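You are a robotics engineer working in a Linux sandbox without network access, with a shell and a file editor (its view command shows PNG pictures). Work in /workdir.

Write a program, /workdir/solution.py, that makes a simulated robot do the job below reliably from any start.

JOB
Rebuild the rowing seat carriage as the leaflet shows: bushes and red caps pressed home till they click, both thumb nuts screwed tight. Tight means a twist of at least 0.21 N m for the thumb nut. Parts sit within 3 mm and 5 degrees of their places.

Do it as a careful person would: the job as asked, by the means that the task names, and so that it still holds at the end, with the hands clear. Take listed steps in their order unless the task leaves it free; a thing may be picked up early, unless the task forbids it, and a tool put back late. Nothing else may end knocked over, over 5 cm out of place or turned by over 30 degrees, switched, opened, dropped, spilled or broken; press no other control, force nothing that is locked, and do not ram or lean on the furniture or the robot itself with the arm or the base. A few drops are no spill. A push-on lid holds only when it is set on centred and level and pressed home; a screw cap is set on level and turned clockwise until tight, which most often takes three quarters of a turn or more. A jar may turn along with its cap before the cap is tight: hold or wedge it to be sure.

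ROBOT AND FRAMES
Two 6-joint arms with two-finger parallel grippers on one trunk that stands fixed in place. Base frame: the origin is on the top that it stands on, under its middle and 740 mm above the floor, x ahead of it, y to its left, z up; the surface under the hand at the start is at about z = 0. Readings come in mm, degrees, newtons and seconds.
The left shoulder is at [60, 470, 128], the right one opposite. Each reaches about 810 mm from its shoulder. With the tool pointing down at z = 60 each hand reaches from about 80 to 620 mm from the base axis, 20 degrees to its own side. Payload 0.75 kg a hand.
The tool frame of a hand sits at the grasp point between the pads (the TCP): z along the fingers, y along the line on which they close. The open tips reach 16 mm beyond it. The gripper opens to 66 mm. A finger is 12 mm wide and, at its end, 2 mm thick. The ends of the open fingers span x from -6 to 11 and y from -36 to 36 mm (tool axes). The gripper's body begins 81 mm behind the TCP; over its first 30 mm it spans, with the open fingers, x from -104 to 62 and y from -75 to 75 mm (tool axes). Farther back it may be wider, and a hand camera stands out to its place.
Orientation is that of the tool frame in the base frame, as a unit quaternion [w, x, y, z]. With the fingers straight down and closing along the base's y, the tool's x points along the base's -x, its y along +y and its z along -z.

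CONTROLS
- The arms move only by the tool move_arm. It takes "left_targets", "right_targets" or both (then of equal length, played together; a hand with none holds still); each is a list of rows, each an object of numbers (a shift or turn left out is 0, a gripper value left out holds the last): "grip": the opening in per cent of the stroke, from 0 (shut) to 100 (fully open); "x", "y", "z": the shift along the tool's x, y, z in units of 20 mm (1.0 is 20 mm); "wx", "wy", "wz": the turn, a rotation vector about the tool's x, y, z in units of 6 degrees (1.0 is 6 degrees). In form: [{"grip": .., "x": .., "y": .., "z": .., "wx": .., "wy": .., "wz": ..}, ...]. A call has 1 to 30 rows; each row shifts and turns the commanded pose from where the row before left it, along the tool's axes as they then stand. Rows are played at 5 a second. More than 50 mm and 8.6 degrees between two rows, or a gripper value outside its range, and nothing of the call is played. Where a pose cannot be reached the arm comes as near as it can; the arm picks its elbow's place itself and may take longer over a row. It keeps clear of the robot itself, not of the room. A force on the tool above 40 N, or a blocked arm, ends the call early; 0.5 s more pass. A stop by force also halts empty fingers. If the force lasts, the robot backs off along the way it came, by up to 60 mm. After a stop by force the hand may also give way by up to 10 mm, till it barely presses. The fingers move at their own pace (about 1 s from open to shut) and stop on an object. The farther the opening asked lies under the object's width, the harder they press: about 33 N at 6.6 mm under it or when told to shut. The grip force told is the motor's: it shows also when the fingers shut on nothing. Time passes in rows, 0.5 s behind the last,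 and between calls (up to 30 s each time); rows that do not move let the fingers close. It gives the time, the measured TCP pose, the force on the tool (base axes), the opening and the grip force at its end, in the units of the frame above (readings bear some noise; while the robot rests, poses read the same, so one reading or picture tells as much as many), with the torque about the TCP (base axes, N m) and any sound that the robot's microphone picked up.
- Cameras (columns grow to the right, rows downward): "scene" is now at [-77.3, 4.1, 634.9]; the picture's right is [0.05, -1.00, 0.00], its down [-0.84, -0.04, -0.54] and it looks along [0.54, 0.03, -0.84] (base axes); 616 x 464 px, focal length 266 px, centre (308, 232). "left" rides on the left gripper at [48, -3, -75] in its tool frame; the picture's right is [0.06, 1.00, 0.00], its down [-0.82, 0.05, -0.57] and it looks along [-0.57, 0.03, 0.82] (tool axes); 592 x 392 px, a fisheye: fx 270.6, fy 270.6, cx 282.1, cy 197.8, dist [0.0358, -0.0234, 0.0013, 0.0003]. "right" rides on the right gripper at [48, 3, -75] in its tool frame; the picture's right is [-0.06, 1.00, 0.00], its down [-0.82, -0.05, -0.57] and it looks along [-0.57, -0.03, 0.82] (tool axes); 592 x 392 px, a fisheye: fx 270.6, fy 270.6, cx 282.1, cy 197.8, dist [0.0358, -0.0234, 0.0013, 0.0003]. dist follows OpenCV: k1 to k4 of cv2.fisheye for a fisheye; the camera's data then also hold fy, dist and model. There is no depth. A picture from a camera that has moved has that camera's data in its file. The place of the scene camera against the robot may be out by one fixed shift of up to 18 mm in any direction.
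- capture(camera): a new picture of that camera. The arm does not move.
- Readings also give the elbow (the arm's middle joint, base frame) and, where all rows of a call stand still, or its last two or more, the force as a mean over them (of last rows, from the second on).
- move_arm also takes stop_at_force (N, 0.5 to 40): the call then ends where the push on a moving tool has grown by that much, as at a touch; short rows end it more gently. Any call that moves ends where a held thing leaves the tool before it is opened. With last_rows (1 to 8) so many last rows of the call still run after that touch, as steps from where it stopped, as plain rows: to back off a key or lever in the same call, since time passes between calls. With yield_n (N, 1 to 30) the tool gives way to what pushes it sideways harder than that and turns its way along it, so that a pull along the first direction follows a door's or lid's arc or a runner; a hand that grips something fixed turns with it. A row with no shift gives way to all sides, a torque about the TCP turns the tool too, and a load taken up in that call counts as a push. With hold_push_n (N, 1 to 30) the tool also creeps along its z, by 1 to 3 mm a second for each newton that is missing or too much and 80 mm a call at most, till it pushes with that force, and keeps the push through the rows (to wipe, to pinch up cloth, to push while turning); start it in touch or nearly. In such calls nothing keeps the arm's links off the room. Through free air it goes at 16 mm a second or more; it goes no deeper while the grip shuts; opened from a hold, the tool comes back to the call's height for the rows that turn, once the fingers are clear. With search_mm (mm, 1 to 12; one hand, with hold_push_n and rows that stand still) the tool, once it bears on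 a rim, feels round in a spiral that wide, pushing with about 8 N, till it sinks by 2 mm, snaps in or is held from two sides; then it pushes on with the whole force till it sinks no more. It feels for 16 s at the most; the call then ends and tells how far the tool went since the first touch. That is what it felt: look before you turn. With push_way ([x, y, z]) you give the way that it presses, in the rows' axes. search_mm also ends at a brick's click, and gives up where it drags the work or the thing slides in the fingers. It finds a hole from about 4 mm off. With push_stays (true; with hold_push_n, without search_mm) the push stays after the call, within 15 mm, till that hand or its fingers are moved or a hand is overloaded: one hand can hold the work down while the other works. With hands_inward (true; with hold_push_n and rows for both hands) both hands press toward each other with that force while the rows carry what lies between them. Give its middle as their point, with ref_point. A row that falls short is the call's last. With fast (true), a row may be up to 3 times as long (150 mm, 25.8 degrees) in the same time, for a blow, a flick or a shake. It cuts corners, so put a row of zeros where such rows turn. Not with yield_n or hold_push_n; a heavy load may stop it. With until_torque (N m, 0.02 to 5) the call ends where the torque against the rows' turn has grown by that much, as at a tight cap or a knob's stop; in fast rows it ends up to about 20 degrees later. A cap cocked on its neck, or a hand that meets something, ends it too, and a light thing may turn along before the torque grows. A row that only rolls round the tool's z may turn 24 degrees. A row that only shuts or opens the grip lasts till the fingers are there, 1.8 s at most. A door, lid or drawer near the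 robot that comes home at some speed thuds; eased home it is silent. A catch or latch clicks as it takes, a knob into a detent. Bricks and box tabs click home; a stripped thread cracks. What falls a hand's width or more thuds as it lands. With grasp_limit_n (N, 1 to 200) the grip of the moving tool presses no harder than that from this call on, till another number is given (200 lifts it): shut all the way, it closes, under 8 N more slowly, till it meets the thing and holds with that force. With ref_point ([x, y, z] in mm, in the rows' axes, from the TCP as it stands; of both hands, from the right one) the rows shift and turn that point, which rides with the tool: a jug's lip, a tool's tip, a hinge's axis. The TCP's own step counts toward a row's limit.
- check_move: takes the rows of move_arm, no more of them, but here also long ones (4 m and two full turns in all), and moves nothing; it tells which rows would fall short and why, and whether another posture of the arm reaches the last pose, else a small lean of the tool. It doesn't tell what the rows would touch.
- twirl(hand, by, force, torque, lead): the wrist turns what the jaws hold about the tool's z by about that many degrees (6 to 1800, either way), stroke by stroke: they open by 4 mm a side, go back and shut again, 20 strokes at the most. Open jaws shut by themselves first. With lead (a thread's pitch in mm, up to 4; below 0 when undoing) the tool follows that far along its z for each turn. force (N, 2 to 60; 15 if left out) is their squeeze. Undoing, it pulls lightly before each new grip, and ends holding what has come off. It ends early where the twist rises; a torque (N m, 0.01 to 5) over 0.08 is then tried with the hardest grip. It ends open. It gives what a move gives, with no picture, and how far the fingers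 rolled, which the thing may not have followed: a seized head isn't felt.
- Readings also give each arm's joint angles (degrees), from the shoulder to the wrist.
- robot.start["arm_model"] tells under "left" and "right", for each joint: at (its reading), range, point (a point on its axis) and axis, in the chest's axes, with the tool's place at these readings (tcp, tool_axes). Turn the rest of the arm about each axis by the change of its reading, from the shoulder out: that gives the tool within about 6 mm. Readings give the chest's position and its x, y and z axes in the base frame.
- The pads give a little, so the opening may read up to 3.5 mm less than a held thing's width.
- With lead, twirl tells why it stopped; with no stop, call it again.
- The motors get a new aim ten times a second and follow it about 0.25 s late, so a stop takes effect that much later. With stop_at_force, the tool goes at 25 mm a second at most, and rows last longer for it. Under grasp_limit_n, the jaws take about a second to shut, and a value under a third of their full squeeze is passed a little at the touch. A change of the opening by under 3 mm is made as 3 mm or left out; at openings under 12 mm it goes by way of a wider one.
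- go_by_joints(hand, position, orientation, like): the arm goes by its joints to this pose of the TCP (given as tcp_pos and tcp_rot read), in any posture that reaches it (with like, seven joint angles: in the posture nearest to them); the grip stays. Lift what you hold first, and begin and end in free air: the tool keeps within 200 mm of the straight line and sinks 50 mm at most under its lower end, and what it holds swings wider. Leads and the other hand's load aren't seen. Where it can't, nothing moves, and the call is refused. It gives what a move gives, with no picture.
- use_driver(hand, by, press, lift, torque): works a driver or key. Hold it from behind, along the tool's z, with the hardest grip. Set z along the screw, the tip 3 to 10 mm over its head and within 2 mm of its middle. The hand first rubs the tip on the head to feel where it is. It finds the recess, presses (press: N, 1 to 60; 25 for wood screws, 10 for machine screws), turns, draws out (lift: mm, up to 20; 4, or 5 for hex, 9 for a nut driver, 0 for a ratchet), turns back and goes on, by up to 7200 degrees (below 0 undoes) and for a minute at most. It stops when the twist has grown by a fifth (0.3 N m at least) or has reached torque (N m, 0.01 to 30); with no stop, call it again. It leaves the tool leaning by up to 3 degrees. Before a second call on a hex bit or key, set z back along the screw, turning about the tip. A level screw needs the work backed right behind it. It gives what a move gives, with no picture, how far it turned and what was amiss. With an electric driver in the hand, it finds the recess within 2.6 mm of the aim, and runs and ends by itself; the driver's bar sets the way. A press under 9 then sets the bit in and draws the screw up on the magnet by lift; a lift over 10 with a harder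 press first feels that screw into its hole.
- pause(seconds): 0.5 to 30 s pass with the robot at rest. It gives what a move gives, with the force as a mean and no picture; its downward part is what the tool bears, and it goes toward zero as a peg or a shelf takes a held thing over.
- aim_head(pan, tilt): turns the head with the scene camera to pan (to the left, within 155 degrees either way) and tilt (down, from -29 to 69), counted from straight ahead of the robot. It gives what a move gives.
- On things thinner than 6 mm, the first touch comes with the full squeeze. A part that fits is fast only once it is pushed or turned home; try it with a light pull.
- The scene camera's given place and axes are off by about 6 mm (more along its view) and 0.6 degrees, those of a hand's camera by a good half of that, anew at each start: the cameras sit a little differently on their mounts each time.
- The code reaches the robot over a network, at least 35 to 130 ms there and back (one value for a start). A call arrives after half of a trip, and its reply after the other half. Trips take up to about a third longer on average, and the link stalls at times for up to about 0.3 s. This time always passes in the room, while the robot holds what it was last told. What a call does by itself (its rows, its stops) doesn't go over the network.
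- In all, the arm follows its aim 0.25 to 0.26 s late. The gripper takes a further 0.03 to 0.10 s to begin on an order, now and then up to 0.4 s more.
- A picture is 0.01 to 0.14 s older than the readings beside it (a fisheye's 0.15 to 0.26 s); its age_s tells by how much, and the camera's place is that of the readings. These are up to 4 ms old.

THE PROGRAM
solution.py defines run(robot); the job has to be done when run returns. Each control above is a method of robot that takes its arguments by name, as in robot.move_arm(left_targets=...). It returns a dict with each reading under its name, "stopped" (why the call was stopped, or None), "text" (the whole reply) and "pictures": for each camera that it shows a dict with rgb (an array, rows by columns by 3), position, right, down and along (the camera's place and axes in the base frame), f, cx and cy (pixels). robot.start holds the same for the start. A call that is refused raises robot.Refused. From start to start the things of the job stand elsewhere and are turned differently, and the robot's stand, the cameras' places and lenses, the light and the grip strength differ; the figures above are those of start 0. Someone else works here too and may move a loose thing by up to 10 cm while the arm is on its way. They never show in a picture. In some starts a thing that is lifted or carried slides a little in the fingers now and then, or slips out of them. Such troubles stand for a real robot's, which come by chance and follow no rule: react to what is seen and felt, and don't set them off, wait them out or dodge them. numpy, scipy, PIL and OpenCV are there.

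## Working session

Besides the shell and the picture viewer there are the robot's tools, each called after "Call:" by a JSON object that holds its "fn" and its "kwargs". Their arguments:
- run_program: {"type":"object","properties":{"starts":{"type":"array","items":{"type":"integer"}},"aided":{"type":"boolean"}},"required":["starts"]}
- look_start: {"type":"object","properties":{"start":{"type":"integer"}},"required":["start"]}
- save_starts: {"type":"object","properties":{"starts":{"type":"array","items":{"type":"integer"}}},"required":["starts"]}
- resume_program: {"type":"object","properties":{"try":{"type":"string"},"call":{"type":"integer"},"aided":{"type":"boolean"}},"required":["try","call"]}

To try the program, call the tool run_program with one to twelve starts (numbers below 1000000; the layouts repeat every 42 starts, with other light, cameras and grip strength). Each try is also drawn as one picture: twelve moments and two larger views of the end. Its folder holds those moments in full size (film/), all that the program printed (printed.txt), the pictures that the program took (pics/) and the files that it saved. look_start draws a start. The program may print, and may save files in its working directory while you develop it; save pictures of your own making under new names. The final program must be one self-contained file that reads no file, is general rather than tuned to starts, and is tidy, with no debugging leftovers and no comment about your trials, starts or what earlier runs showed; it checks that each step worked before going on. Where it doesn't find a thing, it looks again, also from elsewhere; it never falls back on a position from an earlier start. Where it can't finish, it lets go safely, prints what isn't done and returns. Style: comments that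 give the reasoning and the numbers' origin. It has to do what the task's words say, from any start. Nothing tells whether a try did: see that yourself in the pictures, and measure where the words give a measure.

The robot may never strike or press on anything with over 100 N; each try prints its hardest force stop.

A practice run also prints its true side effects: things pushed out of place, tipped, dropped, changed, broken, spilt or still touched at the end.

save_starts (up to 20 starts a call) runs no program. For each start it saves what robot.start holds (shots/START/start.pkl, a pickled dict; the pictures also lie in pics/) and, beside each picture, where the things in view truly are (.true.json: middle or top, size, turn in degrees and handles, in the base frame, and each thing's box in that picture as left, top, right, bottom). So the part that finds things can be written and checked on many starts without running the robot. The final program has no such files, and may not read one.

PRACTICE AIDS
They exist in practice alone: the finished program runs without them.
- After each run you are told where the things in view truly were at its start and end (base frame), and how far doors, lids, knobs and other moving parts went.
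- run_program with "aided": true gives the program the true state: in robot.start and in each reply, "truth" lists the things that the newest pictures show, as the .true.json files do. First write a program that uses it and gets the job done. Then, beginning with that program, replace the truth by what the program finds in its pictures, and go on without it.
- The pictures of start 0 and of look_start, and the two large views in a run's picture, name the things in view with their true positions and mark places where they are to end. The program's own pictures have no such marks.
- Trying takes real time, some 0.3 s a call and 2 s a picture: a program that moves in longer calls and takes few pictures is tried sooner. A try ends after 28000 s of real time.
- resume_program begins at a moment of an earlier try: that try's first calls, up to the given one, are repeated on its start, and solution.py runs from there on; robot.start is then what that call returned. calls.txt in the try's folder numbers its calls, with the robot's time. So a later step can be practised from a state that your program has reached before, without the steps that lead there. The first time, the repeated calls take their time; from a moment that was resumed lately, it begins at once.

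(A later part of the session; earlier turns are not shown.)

```bash
cd /workdir; cat src/10_base.py src/20_view.py src/30_arm.py
```

```text
"""Rebuild the rowing seat carriage as its leaflet shows."""
import re
from collections import namedtuple
from copy import copy
from functools import cache, cached_property
from itertools import combinations, product, repeat

import cv2
import numpy as np
from scipy.spatial.transform import Rotation

X, Y, Z = np.eye(3)


# ------------------------------------------------------------------ geometry
# Lengths are in mm and angles in degrees. A pose is a 4 x 4 matrix; a step is
# six numbers, a shift and a rotation vector, both in the parent's axes.

def turn(vector):
    return cv2.Rodrigues(np.radians(vector, dtype=float))[0]


def turn_of(axes):
    return np.degrees(cv2.Rodrigues(np.ascontiguousarray(axes))[0].ravel())


def pose(position=(0, 0, 0), axes=np.eye(3)):
    result = np.eye(4)
    result[:3, :3], result[:3, 3] = axes, position
    return result


def invert(place):
    return pose(-place[:3, 3] @ place[:3, :3], place[:3, :3].T)


def carry(place, points):
    return np.asarray(points, float) @ place[:3, :3].T + place[:3, 3]


def nudge(place, step):
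    return pose(place[:3, 3] + step[:3], turn(step[3:]) @ place[:3, :3])


def shifted(place, shift):
    return pose(place[:3, 3] + shift, place[:3, :3])


def step_to(goal, place):
    return np.r_[goal[:3, 3] - place[:3, 3], turn_of(goal[:3, :3] @ place[:3, :3].T)]


def length(vector):
    return np.linalg.norm(vector, axis=-1)


def unit(vector):
    return vector / (length(vector)[..., None] + 1e-12)


def heading(vector):
    return np.degrees(np.arctan2(vector[1], vector[0]))


def wrap(angle):
    return (angle + 180) % 360 - 180


def off_upright(axis):
    return np.degrees(np.arccos(np.clip(axis[2], -1, 1)))


def ramp(value, zero, one):
    return np.clip((value - zero) / (one - zero), 0, 1)


def spokes(count):
    """Level unit vectors, evenly spread round the circle."""
    angle = np.arange(count) * 2 * np.pi / count
    return np.c_[np.cos(angle), np.sin(angle), 0 * angle]


def slopes(place_of, state):
    """How the pose place_of(state) changes with each entry of the state."""
    here = place_of(state)
    return np.array([step_to(place_of(state + d), here) for d in 0.05 * np.eye(len(state))]).T / 0.05


class Trouble(Exception):
    """A step cannot be done as things stand."""


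# ------------------------------------------------------------------ pictures

class View:
    """A picture, its lens, and the best known pose of the camera that took it."""

    def __init__(self, picture):
        self.rgb = picture["rgb"].astype(np.float32)
        axes = np.array([picture["right"], picture["down"], picture["along"]]).T
        self.pose = pose(picture["position"], Rotation.from_matrix(axes).as_matrix())
        self.focal = np.array([picture["f"], picture.get("fy", picture["f"])])
        self.centre = np.array([picture["cx"], picture["cy"]]) - 0.5
        self.dist = picture.get("dist")
        # Where the room is seen. A fisheye's picture ends 305 px from its middle.
        height, width = self.rgb.shape[:2]
        self.usable = np.ones((height, width), np.float32)
        if self.dist is not None:
            rows, columns = np.mgrid[:height, :width]
            self.usable[np.hypot(columns - self.centre[0], rows - self.centre[1]) > 290] = 0

    def pixels(self, points):
        """Project points that are given in the camera's axes."""
        if self.dist is None:
            return points[..., :2] / np.maximum(points[..., 2:], 1) * self.focal + self.centre
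        radius = length(points[..., :2]) + 1e-9
        angle = np.minimum(np.arctan2(radius, points[..., 2]), 1.6)
        return points[..., :2] * (angle * self._bend(angle) / radius)[..., None] * self.focal + self.centre

    def _bend(self, angle):
        square, (k1, k2, k3, k4) = angle * angle, self.dist
        return 1 + square * (k1 + square * (k2 + square * (k3 + square * k4)))

    def project(self, points):
        return self.pixels(carry(invert(self.pose), points))

    def rays(self, pixels):
        flat = (np.asarray(pixels, float) - self.centre) / self.focal
        radius = length(flat)[..., None] + 1e-9
        angle = np.arctan(radius) if self.dist is None else radius
        for _ in range(0 if self.dist is None else 6):
            angle = radius / self._bend(angle)
        return np.concatenate([flat * np.sin(angle) / radius, np.cos(angle)], -1) @ self.pose[:3, :3].T

    def on_level(self, pixels, height):
        """Where the pixels' rays meet a level plane; far away if they never do."""
        rays, eye = self.rays(pixels), self.pose[:3, 3]
        return eye + rays * (max(eye[2] - height, 1) / np.maximum(-rays[..., 2:], 0.02))

    def cover(self, pixels, margin=3):
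        """Mark the convex hull of these pixels as hidden."""
        hull = cv2.convexHull(np.clip(pixels, -3000, 3000).round().astype(np.int32))
        cv2.fillConvexPoly(self.usable, hull, 0)
        cv2.polylines(self.usable, [hull], True, 0, 2 * margin)

    def without(self, silhouettes):
        """A copy in which these hulls, too, are hidden."""
        view = copy(self)
        view.tones, view.table, view.usable = self.tones, self.table, self.usable.copy()
        for pixels in silhouettes:
            view.cover(pixels, 2)
        return view

    @cached_property
    def tones(self):
        """Redness, yellowness and lightness, as log ratios to the table nearby.

        The table is the light wood that fills most of each picture. Measuring
        against it takes out the camera's colour cast and the patches of sun.
        """
        red, green, blue = cv2.split(np.log(cv2.GaussianBlur(self.rgb, (0, 0), 0.6) + 8))
        tones = np.dstack([red - green, green - blue, (red + green + blue) / 3])
        wood = (abs(tones[..., 0] - 0.12) < 0.17) & (abs(tones[..., 1] - 0.28) < 0.18) & (tones[..., 2] > 4.2)
        wood &= self.usable > 0
        usual = np.median(tones[wood], axis=0) if wood.sum() > 500 else np.array([0.12, 0.25, 5.0])
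        table = (table_misfit(tones - usual) < 0.7) & (self.usable > 0)
        small = cv2.resize(np.dstack([(tones - usual) * table[..., None], table]).astype(np.float32),
                           None, fx=0.25, fy=0.25, interpolation=cv2.INTER_AREA)
        wide = cv2.GaussianBlur(small, (0, 0), 10)
        near = cv2.GaussianBlur(small, (0, 0), 2.5) + 0.1 * wide
        local = np.dstack([wide[..., :2] / (wide[..., 3:] + 0.02), near[..., 2] / (near[..., 3] + 0.002)])
        return (tones - usual - cv2.resize(local, tones.shape[1::-1])).astype(np.float32)

    @cached_property
    def table(self):
        """From 0 to 1, how much each pixel looks like the bare table."""
        return ramp(table_misfit(self.tones), 1.2, 0.8) * self.usable


def table_misfit(tones):
    """Under 1 for the table's tones. Sunlight warms the wood as it lightens it, and shade cools it."""
    red, yellow, light = np.moveaxis(tones, -1, 0)
    sun = np.clip(light, -0.4, 0.6)
    red, yellow = (tone - np.clip(tone, np.minimum(0.1 * sun, 0), np.maximum(0.16 * sun, 0)) for tone in (red, yellow))
    return np.maximum.reduce([abs(red) / 0.08, abs(yellow) / 0.15, abs(red + yellow) / 0.16, abs(light) / 1.1])


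def sample(image, pixels):
    """Bilinear samples of an image; zero outside it."""
    flat = pixels.reshape(-1, 2).astype(np.float32)
    block = np.resize(flat, (len(flat) // 512 + 1, 512, 2))
    values = cv2.remap(image, block, None, cv2.INTER_LINEAR)
    return values.reshape((-1,) + image.shape[2:])[:len(flat)].reshape(pixels.shape[:-1] + image.shape[2:])


# ------------------------------------------------------------------ fitting edges

Edges = namedtuple("Edges", "points along outward")
Fit = namedtuple("Fit", "state cov share count")


def straight(start, end, outward, spacing=4.0, trim=2.0):
    """Points on a straight edge, short of its corners."""
    start, end = np.array(start, float), np.array(end, float)
    span, along = length(end - start), unit(end - start)
    points = start + np.linspace(trim, span - trim, max(int(span / spacing), 3))[:, None] * along
    return Edges(points, np.tile(along, (len(points), 1)), np.tile(outward, (len(points), 1)).astype(float))


def joined(edges):
    return Edges(*map(np.concatenate, zip(*edges)))


def outline(view, place, edges):
    """Pixels and outward normals of edges whose owner has this pose in the camera."""
    pixels, ahead, outside = (view.pixels(carry(place, edges.points + 0.2 * way))
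                              for way in (0, edges.along, edges.outward))
    normals = unit((ahead - pixels)[:, ::-1] * [1, -1])
    return pixels, normals * np.where(((outside - pixels) * normals).sum(1) < 0, -1, 1)[:, None]


def any_change(colours):
    """Strength of a colour step of either sign, along profiles sampled every half pixel."""
    return length(colours[:, 3:] - colours[:, :-3]) / np.sqrt(3)


def to_lighter(colours):
    light = colours.mean(-1)
    return light[:, 3:] - light[:, :-3]


def to_wood(colours):
    """A step from grey metal to wood: red less blue, scaled so that the metal reads zero."""
    inside = colours[:, :3].mean(1) + 1
    warmth = colours[..., 0] - colours[..., 2] * np.median(inside[:, 0] / inside[:, 2])
    return warmth[:, 3:] - warmth[:, :-3]


def find_edges(view, pixels, normals, span, strength_of):
    """Offset of the clearest step within span pixels along each normal, if seen, and if clear."""
    offsets = np.arange(-span - 1.25, span + 1.3, 0.5)
    probes = pixels[:, None] + offsets[:, None] * normals[:, None]
    seen = sample(view.usable, probes).min(1) > 0.9
    if not seen.any():
        return np.zeros(len(pixels)), seen, seen
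    strength = np.zeros((len(pixels), len(offsets) - 3))
    strength[seen] = strength_of(sample(view.rgb, probes[seen]))
    middles = offsets[3:] - 0.75
    before, here, after = strength[:, :-2], strength[:, 1:-1], strength[:, 2:]
    peaks = np.where((here >= before) & (here >= after), here, 0)
    best = np.arange(len(pixels)), (peaks * np.exp(-0.5 * (middles[1:-1] / span) ** 2)).argmax(1)
    bend = np.minimum(before[best] - 2 * here[best] + after[best], -1e-6)
    # The grain of the pictures makes steps of up to about 5 grey levels.
    return (middles[best[1] + 1] + 0.25 * np.clip((before[best] - after[best]) / bend, -1, 1),
            seen, peaks[best] > 6)


def fit_edges(view, edges_of, place_of, mean, cov, spans, strength_of=any_change, state=None):
    """Kalman update of a state from the edges of a thing whose pose in the camera is place_of(state).

    The edges are sought within ever smaller spans. share is the part of the
    count of points in view that end up within 0.8 px of a clear edge.
    """
    state = mean if state is None else state
    for span in spans:
        place = place_of(state)
        edges = edges_of(place)
        pixels, normals = outline(view, place, edges)
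        offsets, seen, clear = find_edges(view, pixels, normals, span, strength_of)
        if clear.sum() < 6:
            return Fit(mean, cov, 0.0, int(seen.sum()))
        moves = np.array([((view.pixels(carry(nudge(place, d), edges.points)) - pixels) * normals).sum(1) / 0.05
                          for d in 0.05 * np.eye(6)] + [np.ones(len(pixels))]).T
        # The seventh unknown: blur and shading make a whole outline look up to 0.25 px larger or smaller.
        chain = np.vstack([slopes(place_of, state), 0 * state])
        spread, back = chain @ cov @ chain.T + np.diag([0] * 6 + [0.25 ** 2]), chain @ (mean - state)
        misses = offsets
        for _ in range(5):
            # Neighbouring points err alike, so all together count as 16 readings good to 0.25 px.
            weights = clear / (1 + (misses / (0.3 * span)) ** 2) ** 2 * min(16 / clear.sum(), 0.3) / 0.25 ** 2
            information = moves.T @ (moves * weights[:, None])
            blend = np.linalg.inv(np.eye(7) + information @ spread)
            pull = blend @ moves.T @ (weights * (offsets - moves @ back))
            misses = offsets - moves @ (back + spread @ pull)
        gain = cov @ chain.T
        state = mean + gain @ pull
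    cov = cov - gain @ blend @ information @ gain.T
    return Fit(state, (cov + cov.T) / 2, (clear & (abs(misses) < 0.8)).sum() / seen.sum(), int(seen.sum()))


def search_edges(view, edges, place_of, mean, cov, inside, reaches=(7, 5, 3, 2)):
    """A start for fit_edges: the likely state in which the image 'inside' falls most across the edges."""
    random = np.random.default_rng(0)
    place, chain = place_of(mean), slopes(place_of, mean)
    spread = chain @ cov @ chain.T + 1e-6 * np.eye(6)
    edges = Edges(*(part[::max(len(part) // 60, 1)] for part in edges))
    best, scatter = np.zeros(6), 1.5 * spread
    for reach in reaches:
        normals = outline(view, nudge(place, best), edges)[1]
        steps = np.vstack([best, random.multivariate_normal(best, scatter, 2500)])
        axes = Rotation.from_rotvec(steps[:, 3:], degrees=True).as_matrix() @ place[:3, :3]
        pixels = view.pixels(edges.points @ axes.transpose(0, 2, 1) + place[:3, 3] + steps[:, None, :3])
        soft = cv2.GaussianBlur(inside, (0, 0), 0.35 * reach)
        inner, outer = pixels - reach * normals, pixels + reach * normals
        score = ((sample(soft, inner) - sample(soft, outer))
                 * sample(view.usable, inner) * sample(view.usable, outer)).mean(1)
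        good = steps[np.argsort(-score)[:15]]
        best, scatter = good[0], (good - good[0]).T @ (good - good[0]) / len(good) + 0.002 * spread
    return mean + cov @ chain.T @ np.linalg.solve(spread, best)


# ------------------------------------------------------------------ the gripper

STROKE = 66.0
TIP = 16.4      # the fingertips' reach beyond the TCP
PAD_X = 2.5     # the middle of a fingertip's width, along the tool's x

# Sections through a finger, measured in the hand cameras' pictures: z, the span in x,
# and how far its inner and outer face lie outside half the opening.
FINGER = np.array([[TIP, -2, 8, 0, 2.5], [-25, -17, 18, 4, 20], [-44, -25, 26, 6, 27],
                   [-58, -27, 25, 7, 28], [-81, -22, 22, 7, 28]])


def finger_corners(width, side):
    return np.array([[x, side * (width / 2 + y), z]
                     for z, *spans in FINGER for x in spans[:2] for y in spans[2:]])


@cache
def gripper_points(width):
    """Points on the fingers and the gripper's body, dense enough that no pin fits between them."""
    points = []
    for z in np.arange(TIP, -81, -7.5):
        x0, x1, inner, outer = (np.interp(-z, -FINGER[:, 0], FINGER[:, column]) for column in range(1, 5))
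        points += [[x, side * (width / 2 + y), z] for side in (-1, 1)
                   for x in np.linspace(x0, x1, int((x1 - x0) / 13) + 2)
                   for y in np.linspace(inner, outer, int((outer - inner) / 13) + 2)]
    # The rail, the two cameras and the wrist.
    for xs, ys, zs in (((-22, 0, 22), np.linspace(-75, 75, 7), (-81, -111)), ((38, 62), (-15, 15), (-68, -100)),
                       ((-104, -80, -55), (-35, 0, 35), (-92, -135)), ((-40, 40), (-40, 40), (-160, -220))):
< truncated lines 341-442 >
... [self.upper, self.fore, self.hand]
        return np.array([(upper + fore + hand) / 500, (fore + hand) / 300])


class Belief:
    """One Gaussian belief about the frame's place and about the errors of arms and cameras."""

    # The spread of each quantity before anything is seen, from the robot's description.
    SHARED = {"frame": [30, 30, 8], "scene": [9, 9, 11, 0.6, 0.6, 0.6]}
    PER_ARM = {"joints": [1.5, 2, 2, 2.5, 2.5, 2.5], "base": [3, 3, 3, 0.2, 0.2, 0], "sag": [0.5, 0.5],
               "play": [0.1] * 6, "mount": [2.7, 2.1, 3.5, 0.3, 0.3, 0.3], "drift": [0.6] * 3 + [0.2] * 3}

    def __init__(self):
        spreads = dict(self.SHARED)
        spreads.update({(hand, name): spread for hand in ("left", "right") for name, spread in self.PER_ARM.items()})
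        ends = np.cumsum([len(spread) for spread in spreads.values()])
        self.at = {key: slice(end - len(spread), end) for (key, spread), end in zip(spreads.items(), ends)}
        self.spread = np.concatenate(list(spreads.values())).astype(float)
        self.mean, self.cov = np.zeros(ends[-1]), np.diag(self.spread ** 2)

    def forget(self, key, kept):
        """Let a quantity fade back toward its prior."""
        at = self.at[key]
        self.mean[at] *= kept
        self.cov[at] *= kept
        self.cov[:, at] *= kept
        self.cov[at, at] += np.diag((1 - kept ** 2) * self.spread[at] ** 2)

    def loosen(self, key, spread):
        self.cov[self.at[key], self.at[key]] += np.diag(np.square(spread))

    def frame(self, state=None):
        x, y, yaw = (self.mean if state is None else state)[self.at["frame"]]
        return pose([x, y, 0], turn(Z * yaw))


class Arm:
    """One arm: where its tool truly is, and how to bring it somewhere despite sag and friction."""

    # A joint comes to rest short of its command by about this much friction, and gravity
    # adds this much at the shoulder and the elbow for each unit of Chain.levers.
    FRICTION = np.array([0.3, 0.72, 0.45, 0.16, 0.09, 0.25])
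    SAG = np.array([1.3, 0.48])
    LEAST = np.array([0.04, 0.12, 0.04, 0.03, 0.03, 0.1])   # smaller moves of a joint are left out
    LEAN = 1.3          # how far the tool may lean so that a large joint need not move

    def __init__(self, robot, hand, belief):
        self.robot, self.hand, self.belief = robot, hand, belief
        self.chain, self.mount0 = Chain(robot.start, hand), nominal_mount(hand)
        self.stated_mount = invert(read_pose(robot.start, hand)) @ View(robot.start["pictures"][hand]).pose
        self.reading = robot.start
        self.clicked = False                    # whether a click was heard since this was last cleared
        self.angles = self.chain.angles(read_pose(robot.start, hand))
        self.command = read_pose(robot.start, hand)     # the commanded pose, which rows are relative to,
        self.sure = False                               # and whether it is known exactly
        self.way = np.zeros(6)                  # the way in which each joint moved last
        # Each joint's lag as (offset, friction), refined from where its moves end.
        self.lag = np.c_[np.zeros(6), self.FRICTION]
        self.lag_cov = np.array([np.diag([0.15 ** 2, (0.3 * band) ** 2]) for band in self.FRICTION])
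        self.bias = np.zeros((2, 6))            # what is left of the lag in the present posture, for either way
        self.barred = []                        # tool poses at which the robot would not go on
        self.load = None                        # the Part in the fingers, in the tool's axes

    @property
    def width(self):
        return self.reading[self.hand + "_width"]

    @property
    def focus(self):
        """The point of the tool that has to be exact: the held part's underside, or else the fingertips."""
        return TIP * Z if self.load is None else self.load.place[:3, 3]

    def tool(self, angles=None, state=None):
        """The tool's true pose when the joints read these angles."""
        angles = self.angles if angles is None else angles
        state = self.belief.mean if state is None else state
        joints, base, sag, play, drift = (state[self.belief.at[self.hand, name]]
                                          for name in ("joints", "base", "sag", "play", "drift"))
        true = angles + joints + play * self.way
        true[1:3] += sag * self.chain.levers(angles)
        foot = pose(self.chain.shoulder)
        return nudge(nudge(foot, base) @ invert(foot) @ self.chain.pose(true), drift)

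    def mount(self, state=None):
        return nudge(self.mount0, (self.belief.mean if state is None else state)[self.belief.at[self.hand, "mount"]])

    def camera(self, state=None):
        return self.tool(state=state) @ self.mount(state)

    def solve(self, goal, rounds=4):
        """The joint readings at which the tool truly has this pose."""
        angles = self.chain.angles(goal)
        for _ in range(rounds):
            angles = self.chain.angles(goal @ invert(self.tool(angles)) @ self.chain.pose(angles))
        return angles

    def note(self, reading):
        angles = self.chain.angles(read_pose(reading, self.hand))
        change = angles - self.angles
        # What the model leaves unexplained changes over some 20 degrees of the large joints.
        self.belief.forget((self.hand, "drift"), 0.97 * np.exp(-length(change / [20, 20, 20, 40, 40, 90])))
        self.reading, self.angles = reading, angles
        self.clicked |= bool(re.search(r"heard:.*(snap|click)", reading["text"]))

    def dragging(self, angles):
        """The way and strength of each joint's friction. The shoulder's grows with its load."""
        return self.way * [1, self.chain.levers(angles)[0], 1, 1, 1, 1]

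    def trailing(self, angles):
        """How far the joints come to rest beyond their commands."""
        lag = np.where(self.way > 0, *self.bias) + self.lag[:, 0] - self.dragging(angles) * self.lag[:, 1]
        lag[1:3] += self.SAG * self.chain.levers(angles)
        return lag

    def jump(self, angles):
        """Go by the joints, which also makes the commanded pose known."""
        self.way = np.where(abs(angles - self.angles) > 0.7, np.sign(angles - self.angles), 0)
        self.bias[:] = 0
        goal = self.chain.pose(angles - self.trailing(angles))
        x, y, z, w = Rotation.from_matrix(goal[:3, :3]).as_quat()
        try:
            self.note(self.robot.go_by_joints(hand=self.hand, position=goal[:3, 3].tolist(), orientation=[w, x, y, z],
                                              like=list(self.reading[self.hand + "_joint angles"])))
            self.command, self.sure = goal, not self.reading["stopped"]
        except self.robot.Refused:
            say("   jump refused", angles)  #DEV
            self.sure = False

    def lose_command(self):
        """After a stop or a push of its own, the robot commands about what holds the arm where it is."""
        self.way, self.bias = np.zeros(6), np.zeros((2, 6))
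        self.command, self.sure = self.chain.pose(self.angles - self.trailing(self.angles)), False

    def rows_to(self, goal):
        """Rows that take the command to this pose; a row may hold 50 mm and 8.6 degrees."""
        step = step_to(goal, self.command)
        count = int(max(length(step[:3]) / 49, length(step[3:]) / 8.4)) + 1
        rows = []
        for _ in range(count):
            own = (step.reshape(2, 3) / count) @ self.command[:3, :3] / [[20], [6]]
            rows.append(dict(zip(("x", "y", "z", "wx", "wy", "wz"), own.ravel().tolist())))
            self.command = nudge(self.command, step / count)
        return rows

    def play(self, rows, **options):
        """Send rows, 30 at a time; True if all were played."""
        for first in range(0, len(rows), 30):
            self.note(self.robot.move_arm(**{self.hand + "_targets": rows[first:first + 30]}, **options))
            if "out of reach" in self.reading["text"]:
                self.lose_command()
                self.barred.append(self.tool())
                raise Trouble("the arm is in its own way")
            if self.reading["stopped"] or "hold_push_n" in options:
                self.lose_command()
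            if self.reading["stopped"]:
                return False
        return True

    def follow(self, path, opening=None, **options):
        """Move the joints through these readings, one a row, and let them settle. True if nothing stopped them."""
        rows, line, at = [], [self.command], self.angles
        aim = self.chain.angles(self.command)
        for angles in path:
            moves = abs(angles - at) > self.LEAST
            self.way, at = np.where(moves, np.sign(angles - at), self.way), np.where(moves, angles, at)
            aim = np.where(moves, at - self.trailing(at), aim)
            rows += self.rows_to(self.chain.pose(aim))
            line += [nudge(line[-1], t * step_to(self.command, line[-1])) for t in np.linspace(0.2, 1, 5)]
        rows.append({})
        if opening is not None:
            rows[0]["grip"] = float(np.clip(100 * opening / STROKE, 0, 100))
        way = self.way
        played = self.play(rows, **options)
        if not played and "row's line" in self.reading["stopped"]:
            # After a touch the command goes back along its line until the tool barely presses.
            self.way = way
            barely = self.chain.pose(self.angles - self.trailing(self.angles))
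            self.command = min(line, key=lambda command: length(command[:3, 3] - barely[:3, 3]))
        return played

    def learn_lag(self, before, wanted):
        """Kalman update of each joint's lag from where it came to rest after a clear move through free air."""
        for joint in np.flatnonzero(((wanted - before) * self.way > 1) & (wanted[2] > 35)):
            effect = np.array([1, -self.dragging(wanted)[joint]])
            gain = self.lag_cov[joint] @ effect
            gain /= effect @ gain + (0.1 + 0.25 * self.FRICTION[joint]) ** 2
            self.lag[joint] += gain * np.clip(self.angles[joint] - wanted[joint], -0.5, 0.5)
            self.lag_cov[joint] += 0.02 ** 2 * np.diag([1, 0.2]) - np.outer(gain, effect @ self.lag_cov[joint])

    def swing(self, stations, **options):
        """Move through joint readings, evenly in between, with a soft start and stop."""
        stations = np.array([self.angles, *stations])
        self.bias[:] = 0
        cost = [0.0]
        for a, b in zip(stations, stations[1:]):
            shift = length(np.diff([self.chain.pose(a + t * (b - a))[:3, 3] for t in (0, 0.5, 1)], axis=0)).sum()
            spin = length(step_to(self.chain.pose(b), self.chain.pose(a))[3:])
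            cost.append(cost[-1] + max(shift / 40, spin / 7.5, abs(b - a).max() / 7.5, 1e-3))
        times = np.linspace(0, 1, int(cost[-1]) + 4)[1:]
        done = np.cumsum(np.minimum(np.minimum(np.arange(len(times)), np.arange(len(times))[::-1]) + 0.5, 2))
        path = np.array([np.interp(done / done[-1] * cost[-1], cost, joint) for joint in stations.T]).T
        played = self.follow(path, **options)
        if played and self.sure:
            self.learn_lag(path[-4:][0], path[-1])
        return played

    def spared(self, angles, last, leans):
        """Readings that put the focus where these do, but leave azimuth and elbow as they last were.

        The large joints stick and then slip by some millimetres; the wrist does not. It makes up for them
        as long as that leans the tool by no more than the given degrees.
        """
        moves = slopes(lambda angles: self.chain.pose(angles) @ pose(self.focus), angles)
        kept, large, others = [0, 1, 2, 5], [0, 2], [1, 3, 4, 5]
        changes = np.eye(6)[:, large]
        changes[others] = -np.linalg.lstsq(moves[np.ix_(kept, others)], moves[np.ix_(kept, large)])[0]
        most = leans / np.maximum(length((moves[3:] @ changes).T), abs(changes).max(0) / 3)
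        return angles + changes @ np.clip((last - angles)[large], -most, most)

    def slide(self, goal, pace=15.0, leans=(LEAN, LEAN), **options):
        """Move the tool straight to a true pose, at most pace mm a row. True if nothing stopped it."""
        here, path = self.tool(), [self.angles]
        step = step_to(goal, here)
        count = int(max(length(step[:3]) / pace, length(step[3:]) / 5)) + 2
        done = np.cumsum(np.r_[np.ones(count - 1), 0.4])
        for t in done / done[-1]:
            path.append(self.spared(self.solve(nudge(here, step * t)), path[-1], np.array(leans)))
        played = self.follow(path[1:], **options)
        if played:
            # What a large joint misses is mostly friction, and holds for that way alone. What the wrist
            # misses is sag, unless it touches something.
            telling = np.array([self.way > 0, self.way < 0])
            telling[:, 3:] = "stop_at_force" not in options
            moved = abs(path[-1] - path[0]) > self.LEAST
            self.bias += telling * moved * np.clip(0.7 * (self.angles - path[-1]), -1, 1)
        return played

    def roll(self, by, pace=24.0, **options):
        """Turn the last joint alone, by at most pace degrees a row. True if nothing stopped it."""
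        count = int(abs(by) / pace) + 1
        self.command, self.way[5] = self.command @ pose(axes=turn(Z * by)), np.sign(by)
        return self.play([{"wz": by / count / 6}] * count, **options)

    def picture(self):
        """A view from this hand's camera, with the fingers marked as hiding the room."""
        view = View(self.robot.capture(camera=self.hand)["pictures"][self.hand])
        # The arm creeps on a little after a move; the picture tells the readings that go with it.
        self.angles = self.chain.angles(view.pose @ invert(self.stated_mount))
        view.pose = self.camera()
        for side in (-1, 1):
            corners = finger_corners(self.width, side)[:-4]
            between = (corners[:, None] + corners[None]) / 2
            pixels = view.pixels(carry(invert(self.mount()), between.reshape(-1, 3)))
            # The fingers' roots and the gripper's body fill the picture's lower corners.
            view.cover(np.vstack([pixels, view.centre + [side * 300, 200], [pixels[pixels[:, 1].argmax(), 0], 400]]))
        return view

    def find_fingers(self, picture):
        """Learn how the camera sits on the hand from the fingers in its picture."""
        view, edges, belief = View(picture), finger_edges(self.width), self.belief

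        def place_of(state):
            return invert(self.mount(state))

        dark = -np.log(view.rgb.mean(-1) + 25)
        start = search_edges(view, edges, place_of, belief.mean, belief.cov, dark, (5, 4, 3, 2))
        fit = fit_edges(view, lambda _: edges, place_of, belief.mean, belief.cov, (4, 3, 2, 1.5), to_lighter, start)
        if fit.share > 0.6:
            belief.mean, belief.cov = fit.state, fit.cov
        return fit.share > 0.6
```

```bash
cd /workdir; sed -n 1,112p src/30_arm.py
```

```text
# ------------------------------------------------------------------ the gripper

STROKE = 66.0
TIP = 16.4      # the fingertips' reach beyond the TCP
PAD_X = 2.5     # the middle of a fingertip's width, along the tool's x

# Sections through a finger, measured in the hand cameras' pictures: z, the span in x,
# and how far its inner and outer face lie outside half the opening.
FINGER = np.array([[TIP, -2, 8, 0, 2.5], [-25, -17, 18, 4, 20], [-44, -25, 26, 6, 27],
                   [-58, -27, 25, 7, 28], [-81, -22, 22, 7, 28]])


def finger_corners(width, side):
    return np.array([[x, side * (width / 2 + y), z]
                     for z, *spans in FINGER for x in spans[:2] for y in spans[2:]])


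@cache
def gripper_points(width):
    """Points on the fingers and the gripper's body, dense enough that no pin fits between them."""
    points = []
    for z in np.arange(TIP, -81, -7.5):
        x0, x1, inner, outer = (np.interp(-z, -FINGER[:, 0], FINGER[:, column]) for column in range(1, 5))
        points += [[x, side * (width / 2 + y), z] for side in (-1, 1)
                   for x in np.linspace(x0, x1, int((x1 - x0) / 13) + 2)
                   for y in np.linspace(inner, outer, int((outer - inner) / 13) + 2)]
    # The rail, the two cameras and the wrist.
    for xs, ys, zs in (((-22, 0, 22), np.linspace(-75, 75, 7), (-81, -111)), ((38, 62), (-15, 15), (-68, -100)),
                       ((-104, -80, -55), (-35, 0, 35), (-92, -135)), ((-40, 40), (-40, 40), (-160, -220))):
        points += [[x, y, z] for x in xs for y in ys for z in zs]
    return np.array(points, float)


def leaning(yaw, tilt=0.0):
    """Tool axes for fingers that point down, tilted toward the heading yaw, and close across it."""
    return turn(Z * yaw) @ turn(Y * (180 - tilt))


def finger_edges(width):
    """The sharp edges of both fingers that stand out against the table in the hand's camera."""
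    edges = []
    for side in (-1, 1):
        near, far, root, back, knuckle = (
            [x, side * (width / 2 + y), z] for x, y, z in
            [(7.69, -0.1, 16.44), (-1.94, -0.14, 16.44), (-24.95, 6.27, -46.7),
             (7.69, 2.32, 16.44), (14.81, 17.33, -18.8)])
        edges += [straight(near, far, -side * Y, 1.8), straight(far, root, -side * Y),
                  straight(back, knuckle, X + side * Y, 2.8)]
    return joined(edges)


def nominal_mount(hand):
    """Pose of a hand's camera in the tool frame: the stated one, with its usual decimals."""
    side = 1 if hand == "right" else -1
    axes = np.array([[-0.0597 * side, 0.9982, -0.0002 * side], [-0.8168, -0.0489 * side, -0.5748],
                     [-0.5738, -0.0342 * side, 0.8183]]).T
    return pose([48, 2.9 * side, -74.7], Rotation.from_matrix(axes).as_matrix())


# ------------------------------------------------------------------ the arms

def read_pose(reading, hand):
    w, x, y, z = reading[hand + "_tcp_rot"]
    return pose(reading[hand + "_tcp_pos"], Rotation.from_quat([x, y, z, w]).as_matrix())


class Chain:
    """Kinematics of one arm, elbow up.

    Its angles: azimuth, the upper arm's lean from the vertical, elbow, forearm
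    roll, wrist pitch, tool roll.
    """

    NEAR = 90.0     # the wrist keeps this far from the shoulder's upright axis, where the azimuth would flip

    def __init__(self, start, hand):
        model = {key: np.array(value, float) for key, value in start["arm_model"][hand].items()}
        real = model["range"][:, 1] > model["range"][:, 0]
        points, axes = model["point"][real] + start["chest position"], model["axis"][real]
        tcp = model["tcp"] + start["chest position"]
        self.shoulder = points[1]
        self.upper, self.fore, self.hand = length(np.diff([*points[[1, 2, 4]], tcp], axis=0))
        angles = self.angles(pose(tcp, model["tool_axes"].T))
        across = turn(Z * angles[0]) @ Y
        own_axes = [Z, across, across, points[4] - points[2], across, tcp - points[4]]
        signs = np.sign((axes * own_axes).sum(1))
        ends = angles[:, None] + signs[:, None] * (model["range"][real] - model["at"][real, None])
        self.low, self.high = ends.min(1), ends.max(1)
        # Stay clear of the stretched elbow and the straight wrist, where small moves need large turns,
        # and leave the tool some roll for corrections.
        self.low[2], self.low[4] = 14, 12
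        self.low[5], self.high[5] = -166, 166

    def links(self, angles):
        """The elbow's and the wrist's place, and the tool's axes."""
        forearm = turn(Z * angles[0]) @ turn(Y * (angles[1] + angles[2]))
        elbow = self.shoulder + self.upper * (forearm @ turn(-Y * angles[2]))[:, 2]
        return (elbow, elbow + self.fore * forearm[:, 2],
                forearm @ turn(Z * angles[3]) @ turn(Y * angles[4]) @ turn(Z * angles[5]))

    def pose(self, angles):
        _, wrist, axes = self.links(angles)
        return pose(wrist + self.hand * axes[:, 2], axes)

    def angles(self, tool):
        """The angles for a pose; out of reach, the arm is stretched toward it."""
        wrist = tool[:3, 3] - self.hand * tool[:3, 2] - self.shoulder
        cosine = (wrist @ wrist - self.upper ** 2 - self.fore ** 2) / (2 * self.upper * self.fore)
        elbow = np.arccos(np.clip(cosine, -1, 1))
        lean = (np.arctan2(length(wrist[:2]), wrist[2])
```

```bash
cd /workdir; cat src/60_hand.py
```

```text
# ------------------------------------------------------------------ handling

class Hand(Arm):
    """An arm that keeps clear of the room while it looks, takes and puts down."""

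    MARGIN = 18.0       # kept from everything on the way; fast moves stray by about 10 mm
    TOUCH = 8.0         # the force that tells a touch from the joints' friction
    TILTS = -40, 48     # with the fingertips on the table, a greater tilt brings a camera down on it

    def __init__(self, robot, hand, room):
        super().__init__(robot, hand, room.belief)
        self.room = room
        # High over its own side of the table, out of the way of the scene camera and the other arm.
        self.home = self.chain.angles(pose(self.chain.shoulder * [1, 1, 0] + [170, 0, 330], leaning(0)))

    @property
    def carried(self):
        """The held part, in the base's axes."""
        return Part(self.load.kind, self.tool() @ self.load.place)

    def shape(self, opening):
        points = gripper_points(round(opening))
        return points if self.load is None else np.vstack([points, carry(self.load.place, self.load.kind.hull)])

    def gap(self, angles, points, floor=0.0):
        """How near these tool points, or the forearm's underside, come to anything."""
        elbow, wrist, _ = self.chain.links(angles)
        points = np.vstack([carry(self.tool(angles), points), np.linspace(wrist, elbow, 10) - 35 * Z])
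        return min(self.room.clearance(points).min(), points[:, 2].min() - floor)

    def nearest(self, tool, like=0.0):
        """The joint readings for a true pose, or for the nearest one within reach, without a full turn from 'like'."""
        read = tool @ invert(self.tool(self.chain.angles(tool))) @ self.chain.pose(self.chain.angles(tool))
        angles = self.solve(shifted(tool, self.chain.drawn_in(read)))
        return np.clip(like + wrap(angles - like), self.chain.low, self.chain.high)

    def route(self, goal, points):
        """Stations on the way to these joint readings: up, across as low as is safe, and down."""
        far = max(length(self.tool(goal)[:3, 3] - self.tool()[:3, 3]) / 22, abs(goal - self.angles).max() / 9)
        times = np.linspace(0, 1, int(far) + 3)
        direct = self.angles + times[:, None] * (goal - self.angles)
        # On a long way the empty hand passes over the tallest part, since any of them may have been moved.
        floor = SEAT_ROLLER.height if self.load is None and len(times) > 6 else 0

        def station(index, lift, pull):
            tool, t = self.tool(direct[index]), times[index]
            inward = unit((self.chain.shoulder - tool[:3, 3]) * [1, 1, 0])
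            return self.nearest(shifted(tool, lift * Z + pull * min(4 * t, 4 - 4 * t, 1) * inward), direct[index])

        for pull in (0, 70, 140, 210):
            lifts = [next((lift for lift in range(0, 300, 15)
                           if self.gap(station(index, lift, pull), points, floor) >= self.MARGIN), None)
                     for index in range(1, len(times) - 1)]
            if None not in lifts:
                break
        else:
            raise Trouble("no free way for the arm")
        # Each height is reached a station early and left a station late, and the way never dips in between.
        lifts = np.array([0, 0, *lifts, 0, 0])
        lifts = np.maximum.reduce([lifts[:-2], lifts[1:-1], lifts[2:]])
        lifts = np.minimum(np.maximum.accumulate(lifts), np.maximum.accumulate(lifts[::-1])[::-1])
        way = [(0, lifts[0] / 2), *enumerate(lifts), (-1, lifts[-1] / 2)]
        return [station(index, lift, pull) for index, lift in way] + [goal]

    def travel(self, goal, opening=None):
        """Go to these joint readings through free air."""
        opening = opening if self.load is None else None
        if abs(goal - self.angles).max() < 1 and abs((opening or self.width) - self.width) < 3:
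            return
        points = self.shape(max(opening or 0, self.width))
        if not self.sure and self.gap(self.angles, points) > 8:
            self.jump(self.angles)
        if not self.swing(self.route(goal, points), opening=opening):
            raise Trouble(self.reading["stopped"])

    def rest(self):
        self.travel(self.home)

    def settle(self, goal, tolerance=0.6):
        """Go straight to a near pose, then set right by the wrist what the large joints have missed."""
        if not self.sure:
            self.jump(self.angles)
        aim, leans = goal, (1.0, 0.0)
        for _ in range(6):
            if not self.slide(aim, 8, leans):
                raise Trouble(self.reading["stopped"])
            miss = carry(goal, self.focus) - carry(self.tool(), self.focus)
            say("   settle", miss, step_to(goal, self.tool())[3:])  #DEV
            high_enough = abs(miss[2]) < 3.5
            if high_enough and length(miss[:2]) < tolerance:
                return
            aim, leans = shifted(goal, -miss[2] * high_enough * Z), (self.LEAN, self.LEAN)
            tolerance += 0.2
        if length(miss) > 8:
            raise Trouble("the arm does not get where it should")

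    def raised(self, tool, height):
        """The pose from which the shoulder alone brings the tool down to this one."""
        angles = self.solve(tool)
        angles[1] -= np.degrees(height / (500 * self.chain.levers(angles)[0]))
        return self.tool(angles)

    def reach(self, goal, enough, force=TOUCH):
        """Go straight toward a pose until something is touched. Gives the way left to go along the tool.

        The joints' friction can feign a touch or hold the arm short, so it goes on for as long
        as it gets any farther and more than 'enough' is left.
        """
        left = np.inf
        for _ in range(6):
            self.slide(goal, pace=5, stop_at_force=force)
            miss = carry(goal, self.focus) - carry(self.tool(), self.focus)
            left, before = miss @ goal[:3, 2], left
            say("   reach", miss, step_to(goal, self.tool())[3:], self.reading[self.hand + "_force"], (self.reading["stopped"] or "")[:5], *[l for l in self.reading["text"].splitlines() if "heard" in l])  #DEV
            self.check_load()
            if self.clicked or left < enough or left > before - 1:
                break
        return left

    def withdraw(self, distance):
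        """Back off along the fingers, or straight up with a load."""
        tool = self.tool()
        goal = self.nearest(shifted(tool, distance * (-tool[:3, 2] if self.load is None else Z)), self.angles)
        if not self.slide(self.tool(goal)):
            raise Trouble(self.reading["stopped"])

    def awkwardness(self, tool, points, skip=None, back=(0, 15, 40)):
        """A cost for working at this pose, from the joints' limits and the room left round the gripper."""
        line = [shifted(tool, -distance * tool[:3, 2]) for distance in back]
        angles = [self.solve(line[0], 1), self.solve(line[-1], 1)]
        slack = min(map(self.chain.slack, angles))
        barred = any(length(step_to(tool, other) * [0.4, 0.4, 0.2, 1, 1, 1]) < 28 for other in self.barred)
        if slack < 1 or barred or abs(angles[0][5] - angles[1][5]) > 90:
            return np.inf
        gap = self.room.clearance(np.array([carry(place, points) for place in line]), skip).min()
        roll = abs(angles[0][5]) / 300 + abs(angles[0][5] - self.angles[5]) / 500
        return 2 * ramp(slack, 14, 0) ** 2 + roll + (max(12 - gap, 0) / 5) ** 2

    # -------------------------------------------------------------- looking

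    def look(self):
        """A picture in which the held part, too, is marked as hiding the room."""
        view = self.picture()
        if self.load is not None:
            self.see_load(view)
            view.cover(view.pixels(carry(invert(self.mount()) @ self.load.place, self.load.kind.hull)))
        return view

    def look_from(self, tool, opening=STROKE):
        """Take a picture from this tool pose or, to be safe, from farther back along the fingers or higher up."""
        points = self.shape(opening)
        for shift in [*np.outer(range(0, 250, 15), -tool[:3, 2]), *np.outer(range(15, 400, 15), Z)]:
            angles = self.nearest(shifted(tool, shift))
            if self.gap(angles, points) >= self.MARGIN:
                self.travel(angles, opening)
                break
        return self.look()

    def look_down(self, point, height, aside=0.0):
        """A picture of a point's surroundings from above. The camera sees best a little ahead of the fingers."""
        axes = leaning(heading(point - self.chain.shoulder) + aside)
        return self.look_from(pose(point + axes @ [0.2 * height, 0, -height], axes))

    def see_load(self, view):
        """Learn how the part sits in the fingers; it can slide along them and turn about their closing line."""
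        self.check_load()
        load = self.load
        # The plate's weight also twists it in the pads.
        spread = np.array([1.5, 0.4, 1.5, 3 if load.kind is PLATE else 0.5, 1.3, 6 if load.kind.flutes else 0.5])
        place, share = fit_part(view, self.mount(), load, spread, [PAD_X, 0, TIP - 5])
        # A larger slide is believed only if it fits clearly better.
        for scale, reaches in (([2, 1, 2, 1.5, 4, 1], (7, 5, 3, 2)), ([3.5, 1, 3.5, 3, 12, 1], (20, 12, 5, 3, 2))):
            if share < 0.78:
                wider = fit_part(view, self.mount(), load, spread * scale, [PAD_X, 0, TIP - 5], reaches)
                place, share = wider if wider[1] > share + 0.12 else (place, share)
        say("   load", load.kind.name, share, place[:3, 3], place[:3, 2] * 57.3, self.width)  #DEV
        if share > 0.45:
            load.place = place
        elif load.kind is PLATE:
            raise Trouble("the side plate is not seen in the fingers")

    def see_frame(self, view):
        """Refine the belief from the outline of the frame, or of the side plate on it. True if it was seen."""
        belief, lid = self.belief, self.room.lid
        view = view.without(self.room.silhouettes(view, self.room.on_frame()))
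        edges_of, strength = (PLATE.edges, any_change) if lid else (lambda _: DECK_EDGES, to_wood)

        def place_of(state):
            return invert(self.camera(state)) @ belief.frame(state) @ (lid.place if lid else pose())

        start = search_edges(view, edges_of(place_of(belief.mean)), place_of, belief.mean, belief.cov, greyness(view))
        fit = max((fit_edges(view, edges_of, place_of, belief.mean, belief.cov, (4, 2.5, 1.5), strength, state)
                   for state in (start, belief.mean)), key=lambda fit: fit.share)
        before = invert(belief.frame()) @ self.tool()  #DEV
        keep("frame", view, eye=view.pose, result=invert(place_of(fit.state)), share=fit.share)  #DEV
        if fit.share > 0.55:
            belief.mean, belief.cov = fit.state, fit.cov
        say("   frame", self.hand, fit.share, fit.count, step_to(invert(belief.frame()) @ self.tool(), before))  #DEV
        return fit.share > 0.55

    def get_bearings(self):
        """Look at the frame from several postures, which shows the errors of the joints."""
        seen = 0
        for yaw, tilt in ((0, 0), (-45, 10), (45, 25)):
            middle = carry(self.belief.frame(), DECK * Z)
            for more in range(0, 45, 5):
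                axes = leaning(heading(middle - self.chain.shoulder) + yaw, tilt + more)
                tool = pose(middle - (150 + more) * axes[:, 2], axes)
                if self.chain.slack(self.solve(tool)) > 3:
                    break
            self.belief.loosen("frame", [0.2, 0.2, 0.1])
            seen += self.see_frame(self.look_from(tool))
        if seen < 2:
            raise Trouble(f"the {self.hand} hand's camera does not find the frame")

    # -------------------------------------------------------------- taking and putting down

    @staticmethod
    def grasp(part, yaw, tilt):
        """The tool pose that takes a round part across its axis, or the side plate by the middle of its flange."""
        kind = part.kind
        if kind is PLATE:
            axes = leaning(yaw, tilt)
            flange = [kind.half[0] - kind.thickness / 2, 0, kind.thickness + 7.5]
            return part.place @ pose(flange - axes @ [PAD_X, 0, TIP - 5], axes)
        hold = kind.holds[0 if part.lies or part.axis[2] > 0 else -1]
        depth = min((kind.height - hold) / 2, 5)
        # A part that lies is taken by its middle, unless one end is the wider.
        off_middle = (hold + depth - kind.height / 2) * (part.axis * (kind.side < 90) if part.lies else Z)
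        if kind.flutes and not part.lies:
            yaw -= (yaw - heading(part.place[:3, 0]) + 22.5) % 45 - 22.5
        axes = leaning(yaw, tilt)
        # A nut is taken on the wrist's axis, about which it will be turned.
        tool = pose(part.middle + off_middle - axes @ [0 if kind.flutes else PAD_X, 0, TIP - depth], axes)
        lowest = carry(tool, finger_corners(0, 1)[:4])[:, 2].min()
        return shifted(tool, max(part.middle[2] - kind.rise(part.axis) + 1.5 - lowest, 0) * Z)

    @staticmethod
    def above(part, tool, gap):
        """The tool drawn back along the fingers until their tips are this far above the part's top."""
        top = carry(part.place, part.kind.hull)[:, 2].max()
        return shifted(tool, (top + gap - carry(tool, TIP * Z)[2]) / tool[2, 2] * tool[:3, 2])

    @staticmethod
    def skew(kind, axis):
        """The tool's tilt at which a part stands upright that has this axis in the tool's axes."""
        tilt = heading([-axis[2], -axis[0]])
        return wrap(2 * tilt) / 2 if kind.reversible else tilt

    def grasp_cost(self, part, yaw, tilt):
        """A part taken askew has to be stood up and taken again; one taken upside down, to be laid down before that."""
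        if part.kind is PLATE:
            return abs(tilt) / 8
        skew = self.skew(part.kind, part.axis @ leaning(yaw, tilt))
        # A part that falls up to 7 degrees short of upright rights itself when it is let go.
        beyond = max(self.TILTS[0] - skew, skew - self.TILTS[1]) - 7
        if beyond < 0:
            return 3 * (abs(skew) > 6) + abs(skew) / 20 + (part.lies and tilt > 24)
        return 16 + tilt / 50 if beyond < 90 else np.inf

    def best_grasp(self, part, limit=np.inf):
        """Cost, yaw and tilt of the least awkward grasp, if it costs less than the limit."""
        if part.kind is PLATE:
            yaws = [90, -90]
        elif part.lies:
            yaws = heading(part.axis) + np.array([0, 180])
        else:
            yaws = heading(part.middle - self.chain.shoulder) + np.arange(-165, 166, 15)
        points, best = gripper_points(round(part.kind.opening)), (limit, None, None)
        for cost, *grasp in sorted((self.grasp_cost(part, yaw, tilt), yaw, tilt)
                                   for yaw in yaws for tilt in (0, 12, -12, 24, -24, 36, *self.TILTS)):
            if cost >= best[0]:
                break
            cost += self.awkwardness(self.grasp(part, *grasp), points, part)
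            if cost < best[0]:
                best = cost, *grasp
        return best

    def grip(self, opening):
        self.play([{"grip": float(np.clip(100 * opening / STROKE, 0, 100))}])

    def holds(self, kind):
        """Whether the opening suits this kind of part; the pads give by up to 3.5 mm."""
        return kind.widths[0] - 5 < self.width < kind.widths[1] + 2 and "left the tool" not in (self.reading["stopped"] or "")

    def check_load(self):
        if self.load is not None and not self.holds(self.load.kind):
            raise Trouble(f"the {self.load.kind.name} has slipped from the fingers")

    def take(self, part, tool):
        """Close the fingers on a part from a pose close above it."""
        self.settle(self.above(part, tool, 7), 1.5)
        if self.reach(tool, 3) > 4:
            raise Trouble(f"the fingers met something above the {part.kind.name}")
        self.grip(0)
        say("   grip", self.width, self.reading[self.hand + "_grip_force"], self.reading[self.hand + "_force"])  #DEV
        if not self.holds(part.kind):
            self.grip(part.kind.opening)
            raise Trouble(f"the fingers missed the {part.kind.name}")
        # Closing centres the part between the pads and squares it to them.
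        miss = step_to(invert(self.tool()) @ tool, pose()) * [1, 0, 1, 0, 1, 0]
        self.load = Part(part.kind, nudge(pose(), miss) @ invert(tool) @ part.place)

    def let_go(self):
        """Open the fingers and draw them back over the part's top."""
        part, self.load = self.carried, None
        self.grip(self.width + 11)
        self.withdraw(length(self.above(part, self.tool(), 22)[:3, 3] - self.tool()[:3, 3]))

    def setting_down(self, foot, yaw):
        """The tool pose, with this heading, in which the held part stands on a point or, if it cannot, lies there."""
        load = self.load
        tilt = self.skew(load.kind, load.axis)
        if not self.TILTS[0] - 15 < tilt < self.TILTS[1] + 15:
            tilt -= 90 * np.sign(tilt)
        axes = leaning(yaw, np.clip(tilt, *self.TILTS))
        return pose(foot + load.kind.rise(axes @ load.axis) * Z - axes @ load.middle, axes)

    def as_left(self, tool):
        """The held part as it will rest when it is let go at this tool pose."""
        part = Part(self.load.kind, tool @ self.load.place, score=2.0)
        axes = turn(Z * heading(part.axis)) @ turn(Y * part.kind.side * part.lies)
        middle = part.middle * [1, 1, 0] + part.kind.rise(axes[:, 2]) * Z
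        part.place = pose(middle - axes[:, 2] * part.kind.height / 2, axes)
        return part

    def put_down(self, foot, yaw):
        self.travel(self.solve(self.setting_down(foot + 25 * Z, yaw)))
        self.look()
        self.reach(self.setting_down(foot - 8 * Z, yaw), 10, force=5)
        self.room.loose.append(self.as_left(self.tool()))
        self.let_go()
```

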